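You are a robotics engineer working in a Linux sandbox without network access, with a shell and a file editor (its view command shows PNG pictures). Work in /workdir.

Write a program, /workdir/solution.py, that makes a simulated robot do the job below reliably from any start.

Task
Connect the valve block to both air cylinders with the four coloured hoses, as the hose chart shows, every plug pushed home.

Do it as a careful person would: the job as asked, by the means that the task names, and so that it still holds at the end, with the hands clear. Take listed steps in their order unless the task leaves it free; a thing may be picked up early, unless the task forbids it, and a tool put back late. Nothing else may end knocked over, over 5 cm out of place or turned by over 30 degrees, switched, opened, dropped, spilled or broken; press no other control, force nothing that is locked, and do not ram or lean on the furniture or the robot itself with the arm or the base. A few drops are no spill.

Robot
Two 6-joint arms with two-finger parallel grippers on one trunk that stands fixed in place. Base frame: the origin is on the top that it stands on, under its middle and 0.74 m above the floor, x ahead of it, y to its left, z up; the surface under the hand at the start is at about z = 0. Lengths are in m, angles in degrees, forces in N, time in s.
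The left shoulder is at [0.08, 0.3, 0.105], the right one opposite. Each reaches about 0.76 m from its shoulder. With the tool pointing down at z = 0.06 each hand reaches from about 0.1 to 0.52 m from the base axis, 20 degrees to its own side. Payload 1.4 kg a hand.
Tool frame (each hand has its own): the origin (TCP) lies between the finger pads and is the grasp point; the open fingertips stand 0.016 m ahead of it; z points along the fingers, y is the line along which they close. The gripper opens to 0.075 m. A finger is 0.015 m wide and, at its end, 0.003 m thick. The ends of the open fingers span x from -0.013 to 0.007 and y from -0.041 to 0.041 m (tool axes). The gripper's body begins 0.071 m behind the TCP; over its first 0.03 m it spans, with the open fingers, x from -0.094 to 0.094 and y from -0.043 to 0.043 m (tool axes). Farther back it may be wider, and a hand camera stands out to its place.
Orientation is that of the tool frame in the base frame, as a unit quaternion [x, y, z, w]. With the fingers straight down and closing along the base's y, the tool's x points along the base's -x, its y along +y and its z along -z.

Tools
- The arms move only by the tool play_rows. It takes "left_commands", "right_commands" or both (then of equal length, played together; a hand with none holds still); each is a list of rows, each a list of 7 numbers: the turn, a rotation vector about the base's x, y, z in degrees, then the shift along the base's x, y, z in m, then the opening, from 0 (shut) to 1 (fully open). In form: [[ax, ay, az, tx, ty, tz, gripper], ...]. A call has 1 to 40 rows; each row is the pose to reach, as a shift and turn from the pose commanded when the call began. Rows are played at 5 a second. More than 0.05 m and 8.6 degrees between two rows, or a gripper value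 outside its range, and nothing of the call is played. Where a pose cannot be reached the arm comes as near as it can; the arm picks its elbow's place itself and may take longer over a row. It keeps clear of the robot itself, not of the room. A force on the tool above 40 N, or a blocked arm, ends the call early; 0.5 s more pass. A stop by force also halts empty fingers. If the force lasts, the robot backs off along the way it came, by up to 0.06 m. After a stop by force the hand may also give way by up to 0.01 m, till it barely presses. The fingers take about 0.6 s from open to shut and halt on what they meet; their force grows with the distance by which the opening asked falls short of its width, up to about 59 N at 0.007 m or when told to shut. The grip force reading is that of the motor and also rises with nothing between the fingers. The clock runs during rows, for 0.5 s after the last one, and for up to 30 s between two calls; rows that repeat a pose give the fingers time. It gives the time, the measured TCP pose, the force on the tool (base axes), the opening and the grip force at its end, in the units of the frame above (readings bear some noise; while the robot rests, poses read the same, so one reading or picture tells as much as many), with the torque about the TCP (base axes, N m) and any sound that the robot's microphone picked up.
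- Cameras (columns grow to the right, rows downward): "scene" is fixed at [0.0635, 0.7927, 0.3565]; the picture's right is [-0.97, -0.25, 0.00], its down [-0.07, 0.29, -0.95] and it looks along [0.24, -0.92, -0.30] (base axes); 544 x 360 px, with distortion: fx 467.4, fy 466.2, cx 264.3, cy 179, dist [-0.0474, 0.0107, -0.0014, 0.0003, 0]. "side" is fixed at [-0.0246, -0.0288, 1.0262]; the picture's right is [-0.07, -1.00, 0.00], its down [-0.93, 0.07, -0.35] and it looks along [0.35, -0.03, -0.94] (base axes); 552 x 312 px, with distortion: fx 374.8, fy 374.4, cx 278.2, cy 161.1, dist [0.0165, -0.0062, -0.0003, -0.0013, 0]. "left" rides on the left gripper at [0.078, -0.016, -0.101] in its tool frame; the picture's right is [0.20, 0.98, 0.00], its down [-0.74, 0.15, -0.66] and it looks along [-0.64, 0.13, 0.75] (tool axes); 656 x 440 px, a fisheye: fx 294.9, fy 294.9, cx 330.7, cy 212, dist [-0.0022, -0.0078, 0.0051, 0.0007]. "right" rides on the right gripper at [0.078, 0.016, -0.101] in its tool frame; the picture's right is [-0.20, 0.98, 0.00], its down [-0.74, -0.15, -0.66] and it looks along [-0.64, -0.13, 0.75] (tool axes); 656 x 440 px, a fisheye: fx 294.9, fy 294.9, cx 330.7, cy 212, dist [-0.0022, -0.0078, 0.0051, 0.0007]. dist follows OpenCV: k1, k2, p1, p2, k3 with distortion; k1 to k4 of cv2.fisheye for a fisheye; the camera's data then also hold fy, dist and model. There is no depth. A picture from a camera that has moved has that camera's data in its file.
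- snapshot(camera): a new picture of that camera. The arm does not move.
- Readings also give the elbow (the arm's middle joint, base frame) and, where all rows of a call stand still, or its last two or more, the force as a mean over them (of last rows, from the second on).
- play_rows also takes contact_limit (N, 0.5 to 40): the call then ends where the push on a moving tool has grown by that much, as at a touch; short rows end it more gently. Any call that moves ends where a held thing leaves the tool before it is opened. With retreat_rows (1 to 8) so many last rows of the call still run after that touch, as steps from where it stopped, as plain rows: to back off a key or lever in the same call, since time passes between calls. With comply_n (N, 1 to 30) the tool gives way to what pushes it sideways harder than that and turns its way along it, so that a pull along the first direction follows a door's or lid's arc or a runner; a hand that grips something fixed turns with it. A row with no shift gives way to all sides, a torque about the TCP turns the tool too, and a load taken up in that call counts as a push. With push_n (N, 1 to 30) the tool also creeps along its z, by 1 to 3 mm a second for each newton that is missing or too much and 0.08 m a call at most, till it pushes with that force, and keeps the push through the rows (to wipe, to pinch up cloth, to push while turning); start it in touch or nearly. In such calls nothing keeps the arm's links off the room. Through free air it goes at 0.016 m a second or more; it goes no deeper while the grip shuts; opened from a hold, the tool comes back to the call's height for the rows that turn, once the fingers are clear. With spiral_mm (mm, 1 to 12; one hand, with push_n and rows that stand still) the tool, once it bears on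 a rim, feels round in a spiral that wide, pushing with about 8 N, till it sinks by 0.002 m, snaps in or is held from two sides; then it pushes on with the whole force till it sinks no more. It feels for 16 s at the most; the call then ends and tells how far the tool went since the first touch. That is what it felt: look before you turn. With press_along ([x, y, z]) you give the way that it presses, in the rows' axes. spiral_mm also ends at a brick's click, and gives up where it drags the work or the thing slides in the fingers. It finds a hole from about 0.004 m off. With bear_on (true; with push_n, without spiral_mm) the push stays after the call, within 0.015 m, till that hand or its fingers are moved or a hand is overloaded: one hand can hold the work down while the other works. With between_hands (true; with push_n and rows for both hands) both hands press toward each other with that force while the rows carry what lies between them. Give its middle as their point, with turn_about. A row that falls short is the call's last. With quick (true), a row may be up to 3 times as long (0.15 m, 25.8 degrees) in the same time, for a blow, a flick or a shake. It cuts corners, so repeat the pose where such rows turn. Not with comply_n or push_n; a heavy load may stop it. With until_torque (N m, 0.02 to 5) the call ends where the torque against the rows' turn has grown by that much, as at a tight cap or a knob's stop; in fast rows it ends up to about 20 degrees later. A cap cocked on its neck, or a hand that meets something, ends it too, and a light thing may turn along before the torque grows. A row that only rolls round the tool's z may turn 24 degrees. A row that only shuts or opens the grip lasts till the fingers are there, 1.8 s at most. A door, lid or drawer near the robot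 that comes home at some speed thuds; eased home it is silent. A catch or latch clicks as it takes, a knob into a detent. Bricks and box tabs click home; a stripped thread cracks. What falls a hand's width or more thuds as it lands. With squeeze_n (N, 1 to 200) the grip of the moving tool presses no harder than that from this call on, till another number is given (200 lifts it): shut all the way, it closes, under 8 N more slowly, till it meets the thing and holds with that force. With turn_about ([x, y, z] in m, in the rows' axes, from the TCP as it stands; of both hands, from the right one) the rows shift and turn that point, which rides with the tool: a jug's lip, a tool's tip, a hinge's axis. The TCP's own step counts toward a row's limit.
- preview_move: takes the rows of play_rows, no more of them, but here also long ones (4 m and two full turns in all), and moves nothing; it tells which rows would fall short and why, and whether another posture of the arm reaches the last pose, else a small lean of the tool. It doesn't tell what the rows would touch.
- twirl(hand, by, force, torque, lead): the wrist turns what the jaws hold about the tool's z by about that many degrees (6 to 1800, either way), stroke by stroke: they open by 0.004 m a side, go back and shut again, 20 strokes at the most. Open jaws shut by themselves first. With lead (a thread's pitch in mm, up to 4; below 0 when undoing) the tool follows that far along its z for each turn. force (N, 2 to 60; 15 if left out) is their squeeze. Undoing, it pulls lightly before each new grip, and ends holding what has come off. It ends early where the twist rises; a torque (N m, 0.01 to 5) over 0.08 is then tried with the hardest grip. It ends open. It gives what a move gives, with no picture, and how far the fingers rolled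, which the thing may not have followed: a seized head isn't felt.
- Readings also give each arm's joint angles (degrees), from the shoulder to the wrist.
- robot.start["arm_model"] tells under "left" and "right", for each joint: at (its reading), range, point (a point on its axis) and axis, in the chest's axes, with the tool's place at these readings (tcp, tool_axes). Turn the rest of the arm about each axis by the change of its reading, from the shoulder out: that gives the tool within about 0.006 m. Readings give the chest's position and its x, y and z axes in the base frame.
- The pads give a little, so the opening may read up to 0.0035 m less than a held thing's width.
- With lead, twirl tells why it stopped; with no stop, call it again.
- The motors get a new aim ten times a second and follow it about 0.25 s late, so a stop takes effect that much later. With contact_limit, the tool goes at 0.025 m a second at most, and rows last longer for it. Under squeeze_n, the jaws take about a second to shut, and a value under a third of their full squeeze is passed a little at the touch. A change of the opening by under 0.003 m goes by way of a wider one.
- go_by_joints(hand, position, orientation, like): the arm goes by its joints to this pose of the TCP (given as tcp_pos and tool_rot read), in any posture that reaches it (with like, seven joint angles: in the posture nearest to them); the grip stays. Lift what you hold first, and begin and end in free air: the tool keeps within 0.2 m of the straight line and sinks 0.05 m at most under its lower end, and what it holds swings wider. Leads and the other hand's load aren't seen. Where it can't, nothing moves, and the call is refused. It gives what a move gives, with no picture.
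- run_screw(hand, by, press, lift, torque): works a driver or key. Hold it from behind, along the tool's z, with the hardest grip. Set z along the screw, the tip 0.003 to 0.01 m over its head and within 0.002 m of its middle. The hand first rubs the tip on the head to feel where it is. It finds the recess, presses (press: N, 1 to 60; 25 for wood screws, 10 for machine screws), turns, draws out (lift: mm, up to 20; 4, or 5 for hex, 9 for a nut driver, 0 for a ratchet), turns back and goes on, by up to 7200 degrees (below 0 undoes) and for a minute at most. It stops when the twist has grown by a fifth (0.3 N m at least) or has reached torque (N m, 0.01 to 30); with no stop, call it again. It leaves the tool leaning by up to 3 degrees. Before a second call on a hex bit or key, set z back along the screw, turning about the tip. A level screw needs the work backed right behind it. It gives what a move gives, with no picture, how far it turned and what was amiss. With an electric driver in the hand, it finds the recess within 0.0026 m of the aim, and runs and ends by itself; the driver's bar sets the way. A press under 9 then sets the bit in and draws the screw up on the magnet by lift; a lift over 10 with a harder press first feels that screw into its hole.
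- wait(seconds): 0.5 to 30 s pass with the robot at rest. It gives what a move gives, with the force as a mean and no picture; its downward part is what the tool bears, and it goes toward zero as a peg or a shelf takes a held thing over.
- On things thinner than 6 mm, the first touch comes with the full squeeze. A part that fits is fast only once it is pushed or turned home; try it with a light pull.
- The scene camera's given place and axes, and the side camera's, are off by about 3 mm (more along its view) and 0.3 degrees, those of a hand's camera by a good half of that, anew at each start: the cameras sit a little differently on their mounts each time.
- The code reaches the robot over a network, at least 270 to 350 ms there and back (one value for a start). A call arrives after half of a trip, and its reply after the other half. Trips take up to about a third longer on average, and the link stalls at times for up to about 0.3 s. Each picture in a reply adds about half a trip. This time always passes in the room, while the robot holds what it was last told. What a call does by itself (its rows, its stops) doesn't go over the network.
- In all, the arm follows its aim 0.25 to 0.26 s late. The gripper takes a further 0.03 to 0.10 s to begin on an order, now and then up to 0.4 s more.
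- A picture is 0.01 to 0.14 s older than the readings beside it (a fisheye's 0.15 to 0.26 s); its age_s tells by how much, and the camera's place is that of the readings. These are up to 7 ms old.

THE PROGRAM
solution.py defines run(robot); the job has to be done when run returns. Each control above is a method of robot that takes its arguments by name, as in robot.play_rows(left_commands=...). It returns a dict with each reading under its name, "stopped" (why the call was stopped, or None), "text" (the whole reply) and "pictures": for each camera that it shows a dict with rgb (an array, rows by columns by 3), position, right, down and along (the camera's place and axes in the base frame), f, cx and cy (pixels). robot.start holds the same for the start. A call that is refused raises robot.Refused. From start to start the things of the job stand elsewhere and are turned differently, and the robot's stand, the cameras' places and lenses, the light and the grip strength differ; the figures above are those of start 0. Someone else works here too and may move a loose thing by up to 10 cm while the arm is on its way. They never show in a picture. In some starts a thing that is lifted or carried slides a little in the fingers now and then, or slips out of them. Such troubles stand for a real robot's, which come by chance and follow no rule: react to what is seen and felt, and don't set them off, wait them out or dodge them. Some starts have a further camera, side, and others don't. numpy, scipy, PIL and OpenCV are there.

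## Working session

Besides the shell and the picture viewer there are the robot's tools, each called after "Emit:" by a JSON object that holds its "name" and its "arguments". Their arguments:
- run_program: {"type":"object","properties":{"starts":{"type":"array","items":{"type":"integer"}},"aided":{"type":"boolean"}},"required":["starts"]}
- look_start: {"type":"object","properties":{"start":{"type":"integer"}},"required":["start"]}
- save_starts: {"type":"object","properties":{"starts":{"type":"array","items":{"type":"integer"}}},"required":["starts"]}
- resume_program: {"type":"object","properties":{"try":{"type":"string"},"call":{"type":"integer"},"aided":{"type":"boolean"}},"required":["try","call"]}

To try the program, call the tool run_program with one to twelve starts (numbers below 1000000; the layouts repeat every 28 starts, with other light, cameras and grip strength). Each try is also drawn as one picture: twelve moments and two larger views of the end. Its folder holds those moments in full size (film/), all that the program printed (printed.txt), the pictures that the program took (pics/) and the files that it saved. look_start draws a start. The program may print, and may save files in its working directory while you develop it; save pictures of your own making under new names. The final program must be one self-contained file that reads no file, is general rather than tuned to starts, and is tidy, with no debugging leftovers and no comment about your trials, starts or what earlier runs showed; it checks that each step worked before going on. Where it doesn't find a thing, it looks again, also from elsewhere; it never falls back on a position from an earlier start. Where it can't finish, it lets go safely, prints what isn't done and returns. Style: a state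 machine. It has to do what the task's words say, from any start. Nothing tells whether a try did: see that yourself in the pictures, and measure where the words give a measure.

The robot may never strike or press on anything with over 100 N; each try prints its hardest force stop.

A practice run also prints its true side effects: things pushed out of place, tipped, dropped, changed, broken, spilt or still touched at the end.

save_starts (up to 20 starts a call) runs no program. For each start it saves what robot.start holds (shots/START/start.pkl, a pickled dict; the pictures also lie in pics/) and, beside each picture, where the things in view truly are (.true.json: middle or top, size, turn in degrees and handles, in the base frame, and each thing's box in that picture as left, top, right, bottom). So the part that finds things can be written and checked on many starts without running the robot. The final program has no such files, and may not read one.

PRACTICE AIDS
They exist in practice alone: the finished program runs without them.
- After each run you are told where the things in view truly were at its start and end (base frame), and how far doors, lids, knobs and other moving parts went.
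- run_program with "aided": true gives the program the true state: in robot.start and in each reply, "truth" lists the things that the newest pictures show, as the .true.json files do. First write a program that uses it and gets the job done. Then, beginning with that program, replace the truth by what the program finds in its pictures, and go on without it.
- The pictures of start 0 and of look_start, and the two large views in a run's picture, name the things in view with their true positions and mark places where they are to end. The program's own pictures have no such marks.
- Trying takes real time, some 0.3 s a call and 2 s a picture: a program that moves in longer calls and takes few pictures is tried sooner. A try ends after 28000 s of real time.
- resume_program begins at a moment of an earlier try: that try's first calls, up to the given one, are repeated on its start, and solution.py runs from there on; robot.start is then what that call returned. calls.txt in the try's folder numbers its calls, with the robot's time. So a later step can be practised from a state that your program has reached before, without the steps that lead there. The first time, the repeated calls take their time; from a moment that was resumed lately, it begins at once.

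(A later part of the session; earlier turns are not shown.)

Emit:
{"name": "run_program", "arguments": {"starts": [3060,3061,3062,3063,3064,3065,3066,3067,3068,3069,3070,3071], "aided": false}}

```text
start 3060: the program ran to its end; ended at 1024 s after 479 calls; force stops 0; side effects: none; picture: runs/053_start3060/film.png
truly, at the start (base frame, m): yellow air hose middle [0.137, 0.09, 0.003]; yellow hose plug middle [0.229, 0.156, 0.008], turned -76.0 degrees; yellow hose plug middle [0.249, 0.079, 0.008], turned -75.0 degrees; blue air hose middle [0.226, 0.098, 0.003]; blue hose plug middle [0.338, 0.101, 0.008], turned -109.0 degrees; blue hose plug middle [0.312, 0.025, 0.008], turned -109.0 degrees; black air hose middle [0.171, -0.031, 0.003]; black hose plug middle [0.282, -0.016, 0.008], turned -104.0 degrees; black hose plug middle [0.266, -0.094, 0.008], turned -100.0 degrees; red air hose middle [0.1, -0.095, 0.005]; red hose plug middle [0.215, -0.054, 0.007], turned -88.0 degrees; red hose plug middle [0.193, -0.153, 0.007], turned -95.0 degrees; small yellow cylinder middle [0.31, 0.385, 0.035], turned -83.0 degrees; small yellow cylinder middle [0.385, 0.475, 0.035], turned -88.0 degrees; small yellow cylinder middle [0.215, 0.385, 0.035], turned -96.0 degrees; small yellow cylinder middle [0.29, 0.475, 0.035], turned -93.0 degrees
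truly, at the end (base frame, m): yellow air hose middle [0.305, -0.111, 0.023]; yellow hose plug middle [0.398, -0.008, 0.036], turned -90.0 degrees; yellow hose plug middle [0.398, -0.215, 0.036], turned -90.0 degrees; blue air hose middle [0.306, 0.128, 0.018]; blue hose plug middle [0.398, 0.235, 0.036], turned -88.0 degrees; blue hose plug middle [0.398, 0.028, 0.036], turned -90.0 degrees; black air hose middle [0.295, -0.091, 0.017]; black hose plug middle [0.398, -0.044, 0.036], turned -90.0 degrees; black hose plug middle [0.398, -0.135, 0.036], turned -90.0 degrees; red air hose middle [0.295, 0.101, 0.018]; red hose plug middle [0.398, 0.155, 0.036], turned -90.0 degrees; red hose plug middle [0.398, 0.064, 0.036], turned -90.0 degrees; small yellow cylinder middle [0.215, 0.385, 0.035], turned -96.0 degrees; small yellow cylinder middle [0.31, 0.385, 0.035], turned -83.0 degrees; small yellow cylinder middle [0.195, 0.475, 0.035], turned -86.0 degrees; small yellow cylinder middle [0.385, 0.475, 0.035], turned -88.0 degrees

start 3061: the program ran to its end; ended at 857 s after 415 calls; force stops 0; side effects: none; picture: runs/053_start3061/film.png
truly, at the start (base frame, m): yellow air hose middle [0.212, 0.24, 0.003]; yellow hose plug middle [0.315, 0.284, 0.008], turned -88.0 degrees; yellow hose plug middle [0.318, 0.204, 0.008], turned -88.0 degrees; blue air hose middle [0.186, 0.072, 0.003]; blue hose plug middle [0.274, 0.142, 0.008], turned -72.0 degrees; blue hose plug middle [0.299, 0.066, 0.008], turned -72.0 degrees; black air hose middle [0.218, -0.03, 0.003]; black hose plug middle [0.32, 0.018, 0.008], turned -86.0 degrees; black hose plug middle [0.326, -0.062, 0.008], turned -86.0 degrees; red air hose middle [0.252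, -0.172, 0.003]; red hose plug middle [0.361, -0.198, 0.008], turned -124.0 degrees; red hose plug middle [0.316, -0.264, 0.008], turned -124.0 degrees; small yellow cylinder middle [0.31, 0.385, 0.035], turned -83.0 degrees; small yellow cylinder middle [0.385, 0.475, 0.035], turned -88.0 degrees; small yellow cylinder middle [0.215, 0.385, 0.035], turned -96.0 degrees; small yellow cylinder middle [0.29, 0.475, 0.035], turned -93.0 degrees
truly, at the end (base frame, m): yellow air hose middle [0.305, -0.112, 0.023]; yellow hose plug middle [0.398, -0.008, 0.036], turned -90.0 degrees; yellow hose plug middle [0.398, -0.215, 0.036], turned -90.0 degrees; blue air hose middle [0.307, 0.132, 0.018]; blue hose plug middle [0.398, 0.235, 0.036], turned -90.0 degrees; blue hose plug middle [0.398, 0.028, 0.036], turned -90.0 degrees; black air hose middle [0.295, -0.091, 0.017]; black hose plug middle [0.398, -0.044, 0.036], turned -90.0 degrees; black hose plug middle [0.398, -0.135, 0.036], turned -90.0 degrees; red air hose middle [0.295, 0.111, 0.018]; red hose plug middle [0.398, 0.155, 0.036], turned -90.0 degrees; red hose plug middle [0.398, 0.064, 0.036], turned -90.0 degrees; small yellow cylinder middle [0.215, 0.385, 0.035], turned -96.0 degrees; small yellow cylinder middle [0.31, 0.385, 0.035], turned -83.0 degrees; small yellow cylinder middle [0.195, 0.475, 0.035], turned -86.0 degrees; small yellow cylinder middle [0.29, 0.475, 0.035], turned -93.0 degrees

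start 3062: the program ran to its end; ended at 973 s after 472 calls; force stops 0; side effects: none; picture: runs/053_start3062/film.png
truly, at the start (base frame, m): yellow air hose middle [0.349, 0.287, 0.004]; yellow hose plug middle [0.462, 0.283, 0.008], turned -113.0 degrees; yellow hose plug middle [0.431, 0.209, 0.008], turned -112.0 degrees; blue air hose middle [0.432, 0.21, 0.003]; blue hose plug middle [0.534, 0.163, 0.008], turned -136.0 degrees; blue hose plug middle [0.477, 0.107, 0.008], turned -136.0 degrees; black air hose middle [0.299, 0.19, 0.003]; black hose plug middle [0.389, 0.122, 0.008], turned -148.0 degrees; black hose plug middle [0.321, 0.08, 0.008], turned -148.0 degrees; red air hose middle [0.091, -0.105, 0.003]; red hose plug middle [0.201, -0.082, 0.008], turned -99.0 degrees; red hose plug middle [0.188, -0.161, 0.008], turned -99.0 degrees; small yellow cylinder middle [0.566, 0.403, 0.035], turned -141.0 degrees; small yellow cylinder middle [0.633, 0.336, 0.035], turned -128.0 degrees; hose chart middle [0.548, -0.116, 0.133], turned -135.0 degrees; small yellow cylinder middle [0.615, 0.481, 0.035], turned -131.0 degrees
truly, at the end (base frame, m): yellow air hose middle [0.278, -0.012, 0.023]; yellow hose plug middle [0.417, -0.004, 0.036], turned -135.0 degrees; yellow hose plug middle [0.271, -0.15, 0.036], turned -136.0 degrees; blue air hose middle [0.452, 0.16, 0.017]; blue hose plug middle [0.589, 0.168, 0.036], turned -135.0 degrees; blue hose plug middle [0.443, 0.021, 0.036], turned -135.0 degrees; black air hose middle [0.286, 0.011, 0.017]; black hose plug middle [0.392, -0.03, 0.036], turned -135.0 degrees; black hose plug middle [0.327, -0.094, 0.036], turned -135.0 degrees; red air hose middle [0.428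, 0.152, 0.018]; red hose plug middle [0.532, 0.111, 0.036], turned -135.0 degrees; red hose plug middle [0.468, 0.047, 0.036], turned -135.0 degrees; small yellow cylinder middle [0.566, 0.403, 0.035], turned -141.0 degrees; hose chart middle [0.548, -0.116, 0.133], turned -135.0 degrees; small yellow cylinder middle [0.633, 0.336, 0.035], turned -128.0 degrees; small yellow cylinder middle [0.615, 0.481, 0.035], turned -131.0 degrees

start 3063: the program ran to its end; ended at 955 s after 455 calls; force stops 0; side effects: none; picture: runs/053_start3063/film.png
truly, at the start (base frame, m): yellow air hose middle [0.245, 0.266, 0.003]; yellow hose plug middle [0.357, 0.279, 0.008], turned -104.0 degrees; yellow hose plug middle [0.337, 0.202, 0.008], turned -104.0 degrees; blue air hose middle [0.187, 0.062, 0.005]; blue hose plug middle [0.293, 0.102, 0.007], turned -90.0 degrees; blue hose plug middle [0.293, 0.022, 0.007], turned -91.0 degrees; black air hose middle [0.262, 0.018, 0.003]; black hose plug middle [0.368, 0.056, 0.008], turned -91.0 degrees; black hose plug middle [0.367, -0.024, 0.008], turned -91.0 degrees; red air hose middle [0.244, -0.116, 0.003]; red hose plug middle [0.347, -0.069, 0.008], turned -87.0 degrees; red hose plug middle [0.352, -0.149, 0.008], turned -87.0 degrees; small yellow cylinder middle [0.31, 0.385, 0.035], turned -83.0 degrees; small yellow cylinder middle [0.385, 0.475, 0.035], turned -88.0 degrees; small yellow cylinder middle [0.215, 0.385, 0.035], turned -96.0 degrees; small yellow cylinder middle [0.29, 0.475, 0.035], turned -93.0 degrees
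truly, at the end (base frame, m): yellow air hose middle [0.305, -0.111, 0.022]; yellow hose plug middle [0.398, -0.008, 0.036], turned -90.0 degrees; yellow hose plug middle [0.397, -0.215, 0.036], turned -90.0 degrees; blue air hose middle [0.307, 0.131, 0.018]; blue hose plug middle [0.398, 0.235, 0.036], turned -90.0 degrees; blue hose plug middle [0.398, 0.028, 0.036], turned -90.0 degrees; black air hose middle [0.295, -0.091, 0.017]; black hose plug middle [0.398, -0.044, 0.036], turned -90.0 degrees; black hose plug middle [0.398, -0.135, 0.036], turned -90.0 degrees; red air hose middle [0.295, 0.11, 0.018]; red hose plug middle [0.398, 0.155, 0.036], turned -90.0 degrees; red hose plug middle [0.398, 0.064, 0.036], turned -90.0 degrees; small yellow cylinder middle [0.215, 0.385, 0.035], turned -96.0 degrees; small yellow cylinder middle [0.31, 0.385, 0.035], turned -83.0 degrees; small yellow cylinder middle [0.195, 0.475, 0.035], turned -86.0 degrees; small yellow cylinder middle [0.29, 0.475, 0.035], turned -93.0 degrees

start 3064: the program ran to its end; ended at 813 s after 401 calls; force stops 0; side effects: none; picture: runs/053_start3064/film.png
truly, at the start (base frame, m): yellow air hose middle [0.173, 0.234, 0.003]; yellow hose plug middle [0.233, 0.329, 0.008], turned -53.0 degrees; yellow hose plug middle [0.281, 0.265, 0.008], turned -53.0 degrees; blue air hose middle [0.238, 0.114, 0.003]; blue hose plug middle [0.308, 0.203, 0.008], turned -61.0 degrees; blue hose plug middle [0.348, 0.134, 0.008], turned -57.0 degrees; black air hose middle [0.23, 0.079, 0.005]; black hose plug middle [0.345, 0.07, 0.008], turned -115.0 degrees; black hose plug middle [0.307, 0.001, 0.007], turned -110.0 degrees; red air hose middle [0.222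, -0.116, 0.003]; red hose plug middle [0.334, -0.104, 0.008], turned -105.0 degrees; red hose plug middle [0.314, -0.181, 0.008], turned -105.0 degrees; hose chart middle [0.564, 0.188, 0.133], turned -90.0 degrees; small yellow cylinder middle [0.31, 0.485, 0.035], turned -83.0 degrees; small yellow cylinder middle [0.215, 0.485, 0.035], turned -96.0 degrees; small yellow cylinder middle [0.385, 0.575, 0.035], turned -88.0 degrees
truly, at the end (base frame, m): yellow air hose middle [0.305, -0.011, 0.022]; yellow hose plug middle [0.398, 0.092, 0.036], turned -90.0 degrees; yellow hose plug middle [0.398, -0.115, 0.036], turned -90.0 degrees; blue air hose middle [0.307, 0.231, 0.018]; blue hose plug middle [0.398, 0.335, 0.036], turned -90.0 degrees; blue hose plug middle [0.398, 0.128, 0.036], turned -90.0 degrees; black air hose middle [0.295, 0.01, 0.017]; black hose plug middle [0.398, 0.056, 0.036], turned -90.0 degrees; black hose plug middle [0.398, -0.035, 0.036], turned -90.0 degrees; red air hose middle [0.295, 0.211, 0.018]; red hose plug middle [0.398, 0.255, 0.036], turned -90.0 degrees; red hose plug middle [0.398, 0.164, 0.036], turned -90.0 degrees; small yellow cylinder middle [0.215, 0.485, 0.035], turned -96.0 degrees; small yellow cylinder middle [0.31, 0.485, 0.035], turned -83.0 degrees; small yellow cylinder middle [0.195, 0.575, 0.035], turned -86.0 degrees; small yellow cylinder middle [0.29, 0.575, 0.035], turned -93.0 degrees

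start 3065: the program ran to its end; ended at 1057 s after 491 calls; force stops 0; side effects: none; picture: runs/053_start3065/film.png
truly, at the start (base frame, m): yellow air hose middle [0.248, 0.23, 0.003]; yellow hose plug middle [0.321, 0.316, 0.008], turned -61.0 degrees; yellow hose plug middle [0.36, 0.246, 0.008], turned -61.0 degrees; blue air hose middle [0.235, 0.074, 0.003]; blue hose plug middle [0.319, 0.15, 0.008], turned -69.0 degrees; blue hose plug middle [0.348, 0.075, 0.008], turned -69.0 degrees; black air hose middle [0.245, -0.106, 0.003]; black hose plug middle [0.333, -0.035, 0.008], turned -72.0 degrees; black hose plug middle [0.358, -0.11, 0.008], turned -71.0 degrees; red air hose middle [0.228, -0.201, 0.003]; red hose plug middle [0.337, -0.172, 0.008], turned -96.0 degrees; red hose plug middle [0.329, -0.251, 0.008], turned -96.0 degrees; small yellow cylinder middle [0.31, 0.385, 0.035], turned -83.0 degrees; small yellow cylinder middle [0.385, 0.475, 0.035], turned -88.0 degrees; small yellow cylinder middle [0.215, 0.385, 0.035], turned -96.0 degrees; small yellow cylinder middle [0.29, 0.475, 0.035], turned -93.0 degrees
truly, at the end (base frame, m): yellow air hose middle [0.305, -0.11, 0.023]; yellow hose plug middle [0.398, -0.008, 0.036], turned -90.0 degrees; yellow hose plug middle [0.398, -0.215, 0.036], turned -90.0 degrees; blue air hose middle [0.307, 0.131, 0.018]; blue hose plug middle [0.398, 0.235, 0.036], turned -90.0 degrees; blue hose plug middle [0.398, 0.028, 0.036], turned -90.0 degrees; black air hose middle [0.295, -0.09, 0.018]; black hose plug middle [0.398, -0.044, 0.036], turned -90.0 degrees; black hose plug middle [0.398, -0.135, 0.036], turned -90.0 degrees; red air hose middle [0.295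, 0.117, 0.018]; red hose plug middle [0.398, 0.155, 0.036], turned -90.0 degrees; red hose plug middle [0.398, 0.064, 0.036], turned -90.0 degrees; small yellow cylinder middle [0.215, 0.385, 0.035], turned -96.0 degrees; small yellow cylinder middle [0.31, 0.385, 0.035], turned -83.0 degrees; small yellow cylinder middle [0.195, 0.475, 0.035], turned -86.0 degrees; small yellow cylinder middle [0.29, 0.475, 0.035], turned -93.0 degrees

start 3066: the program ran to its end; ended at 945 s after 445 calls; force stops 0; side effects: none; picture: runs/053_start3066/film.png
truly, at the start (base frame, m): yellow air hose middle [0.224, 0.133, 0.003]; yellow hose plug middle [0.337, 0.137, 0.008], turned -109.0 degrees; yellow hose plug middle [0.311, 0.062, 0.008], turned -109.0 degrees; blue air hose middle [0.221, 0.002, 0.003]; blue hose plug middle [0.333, 0.015, 0.008], turned -104.0 degrees; blue hose plug middle [0.313, -0.063, 0.008], turned -104.0 degrees; black air hose middle [0.293, -0.187, 0.003]; black hose plug middle [0.38, -0.115, 0.008], turned -71.0 degrees; black hose plug middle [0.406, -0.191, 0.008], turned -71.0 degrees; red air hose middle [0.202, -0.329, 0.003]; red hose plug middle [0.295, -0.265, 0.008], turned -76.0 degrees; red hose plug middle [0.313, -0.343, 0.008], turned -76.0 degrees; small yellow cylinder middle [0.36, 0.285, 0.035], turned -83.0 degrees; small yellow cylinder middle [0.435, 0.375, 0.035], turned -88.0 degrees; small yellow cylinder middle [0.34, 0.375, 0.035], turned -93.0 degrees; small yellow cylinder middle [0.265, 0.285, 0.035], turned -96.0 degrees
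truly, at the end (base frame, m): yellow air hose middle [0.356, -0.208, 0.022]; yellow hose plug middle [0.448, -0.108, 0.036], turned -90.0 degrees; yellow hose plug middle [0.448, -0.315, 0.036], turned -90.0 degrees; blue air hose middle [0.356, 0.032, 0.018]; blue hose plug middle [0.448, 0.135, 0.036], turned -90.0 degrees; blue hose plug middle [0.448, -0.072, 0.036], turned -91.0 degrees; black air hose middle [0.345, -0.189, 0.017]; black hose plug middle [0.448, -0.144, 0.036], turned -90.0 degrees; black hose plug middle [0.448, -0.235, 0.036], turned -90.0 degrees; red air hose middle [0.345, 0.011, 0.018]; red hose plug middle [0.448, 0.055, 0.036], turned -90.0 degrees; red hose plug middle [0.448, -0.036, 0.036], turned -90.0 degrees; small yellow cylinder middle [0.245, 0.375, 0.035], turned -86.0 degrees; small yellow cylinder middle [0.265, 0.285, 0.035], turned -96.0 degrees; small yellow cylinder middle [0.34, 0.375, 0.035], turned -93.0 degrees; small yellow cylinder middle [0.36, 0.285, 0.035], turned -83.0 degrees

start 3067: the program ran to its end; ended at 787 s after 375 calls; force stops 0; side effects: none; picture: runs/053_start3067/film.png
truly, at the start (base frame, m): yellow air hose middle [0.205, 0.226, 0.003]; yellow hose plug middle [0.317, 0.236, 0.008], turned -106.0 degrees; yellow hose plug middle [0.296, 0.159, 0.008], turned -106.0 degrees; blue air hose middle [0.199, 0.042, 0.003]; blue hose plug middle [0.29, 0.109, 0.008], turned -74.0 degrees; blue hose plug middle [0.312, 0.032, 0.008], turned -74.0 degrees; black air hose middle [0.253, -0.066, 0.003]; black hose plug middle [0.354, -0.017, 0.008], turned -85.0 degrees; black hose plug middle [0.361, -0.097, 0.008], turned -85.0 degrees; red air hose middle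 [0.159, -0.111, 0.004]; red hose plug middle [0.253, -0.049, 0.008], turned -78.0 degrees; red hose plug middle [0.27, -0.127, 0.008], turned -78.0 degrees; small yellow cylinder middle [0.31, 0.385, 0.035], turned -83.0 degrees; small yellow cylinder middle [0.385, 0.475, 0.035], turned -88.0 degrees; small yellow cylinder middle [0.215, 0.385, 0.035], turned -96.0 degrees; small yellow cylinder middle [0.29, 0.475, 0.035], turned -93.0 degrees
truly, at the end (base frame, m): yellow air hose middle [0.305, -0.11, 0.023]; yellow hose plug middle [0.397, -0.008, 0.036], turned -90.0 degrees; yellow hose plug middle [0.398, -0.215, 0.036], turned -90.0 degrees; blue air hose middle [0.307, 0.131, 0.018]; blue hose plug middle [0.398, 0.235, 0.036], turned -90.0 degrees; blue hose plug middle [0.398, 0.028, 0.036], turned -90.0 degrees; black air hose middle [0.295, -0.089, 0.017]; black hose plug middle [0.398, -0.044, 0.036], turned -90.0 degrees; black hose plug middle [0.398, -0.135, 0.036], turned -90.0 degrees; red air hose middle [0.295, 0.11, 0.018]; red hose plug middle [0.398, 0.155, 0.036], turned -90.0 degrees; red hose plug middle [0.398, 0.064, 0.036], turned -90.0 degrees; small yellow cylinder middle [0.215, 0.385, 0.035], turned -96.0 degrees; small yellow cylinder middle [0.31, 0.385, 0.035], turned -83.0 degrees; small yellow cylinder middle [0.195, 0.475, 0.035], turned -86.0 degrees; small yellow cylinder middle [0.29, 0.475, 0.035], turned -93.0 degrees

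start 3068: the program ran to its end; ended at 1005 s after 490 calls; force stops 0; side effects: none; picture: runs/053_start3068/film.png
truly, at the start (base frame, m): yellow air hose middle [0.245, 0.204, 0.003]; yellow hose plug middle [0.336, 0.27, 0.008], turned -75.0 degrees; yellow hose plug middle [0.357, 0.192, 0.008], turned -75.0 degrees; blue air hose middle [0.23, -0.063, 0.003]; blue hose plug middle [0.34, -0.037, 0.008], turned -97.0 degrees; blue hose plug middle [0.33, -0.116, 0.008], turned -97.0 degrees; black air hose middle [0.19, -0.107, 0.004]; black hose plug middle [0.299, -0.079, 0.007], turned -97.0 degrees; black hose plug middle [0.291, -0.159, 0.007], turned -96.0 degrees; red air hose middle [0.249, -0.246, 0.003]; red hose plug middle [0.354, -0.205, 0.008], turned -90.0 degrees; red hose plug middle [0.355, -0.285, 0.008], turned -90.0 degrees; small yellow cylinder middle [0.31, 0.335, 0.035], turned -83.0 degrees; small yellow cylinder middle [0.385, 0.425, 0.035], turned -88.0 degrees; small yellow cylinder middle [0.29, 0.425, 0.035], turned -93.0 degrees; small yellow cylinder middle [0.215, 0.335, 0.035], turned -96.0 degrees
truly, at the end (base frame, m): yellow air hose middle [0.305, -0.161, 0.023]; yellow hose plug middle [0.398, -0.058, 0.036], turned -90.0 degrees; yellow hose plug middle [0.398, -0.265, 0.036], turned -90.0 degrees; blue air hose middle [0.307, 0.081, 0.018]; blue hose plug middle [0.398, 0.185, 0.036], turned -90.0 degrees; blue hose plug middle [0.398, -0.022, 0.036], turned -90.0 degrees; black air hose middle [0.295, -0.14, 0.018]; black hose plug middle [0.398, -0.094, 0.036], turned -90.0 degrees; black hose plug middle [0.398, -0.185, 0.036], turned -90.0 degrees; red air hose middle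 [0.295, 0.06, 0.018]; red hose plug middle [0.398, 0.105, 0.036], turned -90.0 degrees; red hose plug middle [0.398, 0.014, 0.036], turned -89.0 degrees; small yellow cylinder middle [0.215, 0.335, 0.035], turned -96.0 degrees; small yellow cylinder middle [0.195, 0.425, 0.035], turned -86.0 degrees; small yellow cylinder middle [0.31, 0.335, 0.035], turned -83.0 degrees; small yellow cylinder middle [0.29, 0.425, 0.035], turned -93.0 degrees

start 3069: the program ran to its end; ended at 953 s after 458 calls; force stops 0; side effects: none; picture: runs/053_start3069/film.png
truly, at the start (base frame, m): yellow air hose middle [0.241, 0.393, 0.003]; yellow hose plug middle [0.353, 0.41, 0.008], turned -102.0 degrees; yellow hose plug middle [0.336, 0.332, 0.008], turned -102.0 degrees; blue air hose middle [0.19, 0.181, 0.003]; blue hose plug middle [0.284, 0.242, 0.008], turned -78.0 degrees; blue hose plug middle [0.301, 0.164, 0.008], turned -78.0 degrees; black air hose middle [0.244, -0.026, 0.003]; black hose plug middle [0.322, 0.054, 0.008], turned -65.0 degrees; black hose plug middle [0.356, -0.018, 0.008], turned -65.0 degrees; red air hose middle [0.163, -0.065, 0.004]; red hose plug middle [0.221, 0.032, 0.008], turned -51.0 degrees; red hose plug middle [0.27, -0.029, 0.008], turned -53.0 degrees; small yellow cylinder middle [0.31, 0.485, 0.035], turned -83.0 degrees; hose chart middle [0.579, 0.125, 0.133], turned -88.0 degrees; small yellow cylinder middle [0.215, 0.485, 0.035], turned -96.0 degrees; small yellow cylinder middle [0.385, 0.575, 0.035], turned -88.0 degrees
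truly, at the end (base frame, m): yellow air hose middle [0.321, -0.006, 0.035]; yellow hose plug middle [0.398, 0.092, 0.036], turned -90.0 degrees; yellow hose plug middle [0.398, -0.115, 0.036], turned -91.0 degrees; blue air hose middle [0.306, 0.232, 0.018]; blue hose plug middle [0.398, 0.335, 0.036], turned -90.0 degrees; blue hose plug middle [0.398, 0.128, 0.036], turned -90.0 degrees; black air hose middle [0.294, 0.011, 0.019]; black hose plug middle [0.398, 0.056, 0.036], turned -90.0 degrees; black hose plug middle [0.398, -0.035, 0.036], turned -90.0 degrees; red air hose middle [0.295, 0.21, 0.018]; red hose plug middle [0.398, 0.255, 0.036], turned -90.0 degrees; red hose plug middle [0.398, 0.164, 0.036], turned -90.0 degrees; small yellow cylinder middle [0.215, 0.485, 0.035], turned -96.0 degrees; small yellow cylinder middle [0.31, 0.485, 0.035], turned -83.0 degrees; small yellow cylinder middle [0.195, 0.575, 0.035], turned -86.0 degrees; small yellow cylinder middle [0.29, 0.575, 0.035], turned -93.0 degrees

start 3070: the program ran to its end; ended at 800 s after 386 calls; force stops 0; side effects: none; picture: runs/053_start3070/film.png
truly, at the start (base frame, m): yellow air hose middle [0.238, 0.254, 0.003]; yellow hose plug middle [0.351, 0.262, 0.008], turned -107.0 degrees; yellow hose plug middle [0.327, 0.186, 0.008], turned -107.0 degrees; blue air hose middle [0.24, 0.093, 0.003]; blue hose plug middle [0.348, 0.127, 0.008], turned -93.0 degrees; blue hose plug middle [0.343, 0.047, 0.008], turned -93.0 degrees; black air hose middle [0.232, -0.115, 0.003]; black hose plug middle [0.328, -0.056, 0.008], turned -79.0 degrees; black hose plug middle [0.343, -0.135, 0.008], turned -79.0 degrees; red air hose middle [0.193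, -0.245, 0.003]; red hose plug middle [0.305, -0.233, 0.008], turned -105.0 degrees; red hose plug middle [0.284, -0.311, 0.008], turned -105.0 degrees; small yellow cylinder middle [0.31, 0.335, 0.035], turned -83.0 degrees; small yellow cylinder middle [0.385, 0.425, 0.035], turned -88.0 degrees; small yellow cylinder middle [0.29, 0.425, 0.035], turned -93.0 degrees; small yellow cylinder middle [0.215, 0.335, 0.035], turned -96.0 degrees
truly, at the end (base frame, m): yellow air hose middle [0.306, -0.16, 0.022]; yellow hose plug middle [0.398, -0.058, 0.036], turned -90.0 degrees; yellow hose plug middle [0.398, -0.265, 0.036], turned -90.0 degrees; blue air hose middle [0.306, 0.081, 0.018]; blue hose plug middle [0.398, 0.185, 0.036], turned -90.0 degrees; blue hose plug middle [0.398, -0.022, 0.036], turned -90.0 degrees; black air hose middle [0.295, -0.14, 0.017]; black hose plug middle [0.398, -0.094, 0.036], turned -90.0 degrees; black hose plug middle [0.398, -0.185, 0.036], turned -90.0 degrees; red air hose middle [0.295, 0.059, 0.018]; red hose plug middle [0.398, 0.105, 0.036], turned -90.0 degrees; red hose plug middle [0.398, 0.014, 0.036], turned -90.0 degrees; small yellow cylinder middle [0.215, 0.335, 0.035], turned -96.0 degrees; small yellow cylinder middle [0.195, 0.425, 0.035], turned -86.0 degrees; small yellow cylinder middle [0.31, 0.335, 0.035], turned -83.0 degrees; small yellow cylinder middle [0.29, 0.425, 0.035], turned -93.0 degrees

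start 3071: the program ran to its end; ended at 1028 s after 469 calls; force stops 0; side effects: none; picture: runs/053_start3071/film.png
truly, at the start (base frame, m): yellow air hose middle [0.216, 0.302, 0.003]; yellow hose plug middle [0.329, 0.298, 0.008], turned -113.0 degrees; yellow hose plug middle [0.298, 0.224, 0.008], turned -113.0 degrees; blue air hose middle [0.218, 0.071, 0.003]; blue hose plug middle [0.329, 0.094, 0.008], turned -99.0 degrees; blue hose plug middle [0.316, 0.015, 0.008], turned -99.0 degrees; black air hose middle [0.188, -0.123, 0.003]; black hose plug middle [0.27, -0.045, 0.008], turned -67.0 degrees; black hose plug middle [0.301, -0.119, 0.008], turned -67.0 degrees; red air hose middle [0.261, -0.213, 0.003]; red hose plug middle [0.37, -0.185, 0.008], turned -96.0 degrees; red hose plug middle [0.362, -0.264, 0.008], turned -96.0 degrees; small yellow cylinder middle [0.31, 0.385, 0.035], turned -83.0 degrees; small yellow cylinder middle [0.385, 0.475, 0.035], turned -88.0 degrees; small yellow cylinder middle [0.215, 0.385, 0.035], turned -96.0 degrees; small yellow cylinder middle [0.29, 0.475, 0.035], turned -93.0 degrees
truly, at the end (base frame, m): yellow air hose middle [0.308, -0.105, 0.023]; yellow hose plug middle [0.398, -0.008, 0.036], turned -90.0 degrees; yellow hose plug middle [0.398, -0.215, 0.036], turned -90.0 degrees; blue air hose middle [0.306, 0.131, 0.018]; blue hose plug middle [0.398, 0.235, 0.036], turned -90.0 degrees; blue hose plug middle [0.398, 0.028, 0.036], turned -90.0 degrees; black air hose middle [0.295, -0.09, 0.017]; black hose plug middle [0.398, -0.044, 0.036], turned -90.0 degrees; black hose plug middle [0.398, -0.135, 0.036], turned -89.0 degrees; red air hose middle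 [0.295, 0.111, 0.018]; red hose plug middle [0.398, 0.155, 0.036], turned -90.0 degrees; red hose plug middle [0.398, 0.064, 0.036], turned -90.0 degrees; small yellow cylinder middle [0.215, 0.385, 0.035], turned -96.0 degrees; small yellow cylinder middle [0.31, 0.385, 0.035], turned -83.0 degrees; small yellow cylinder middle [0.195, 0.475, 0.035], turned -86.0 degrees; small yellow cylinder middle [0.29, 0.475, 0.035], turned -93.0 degrees
```

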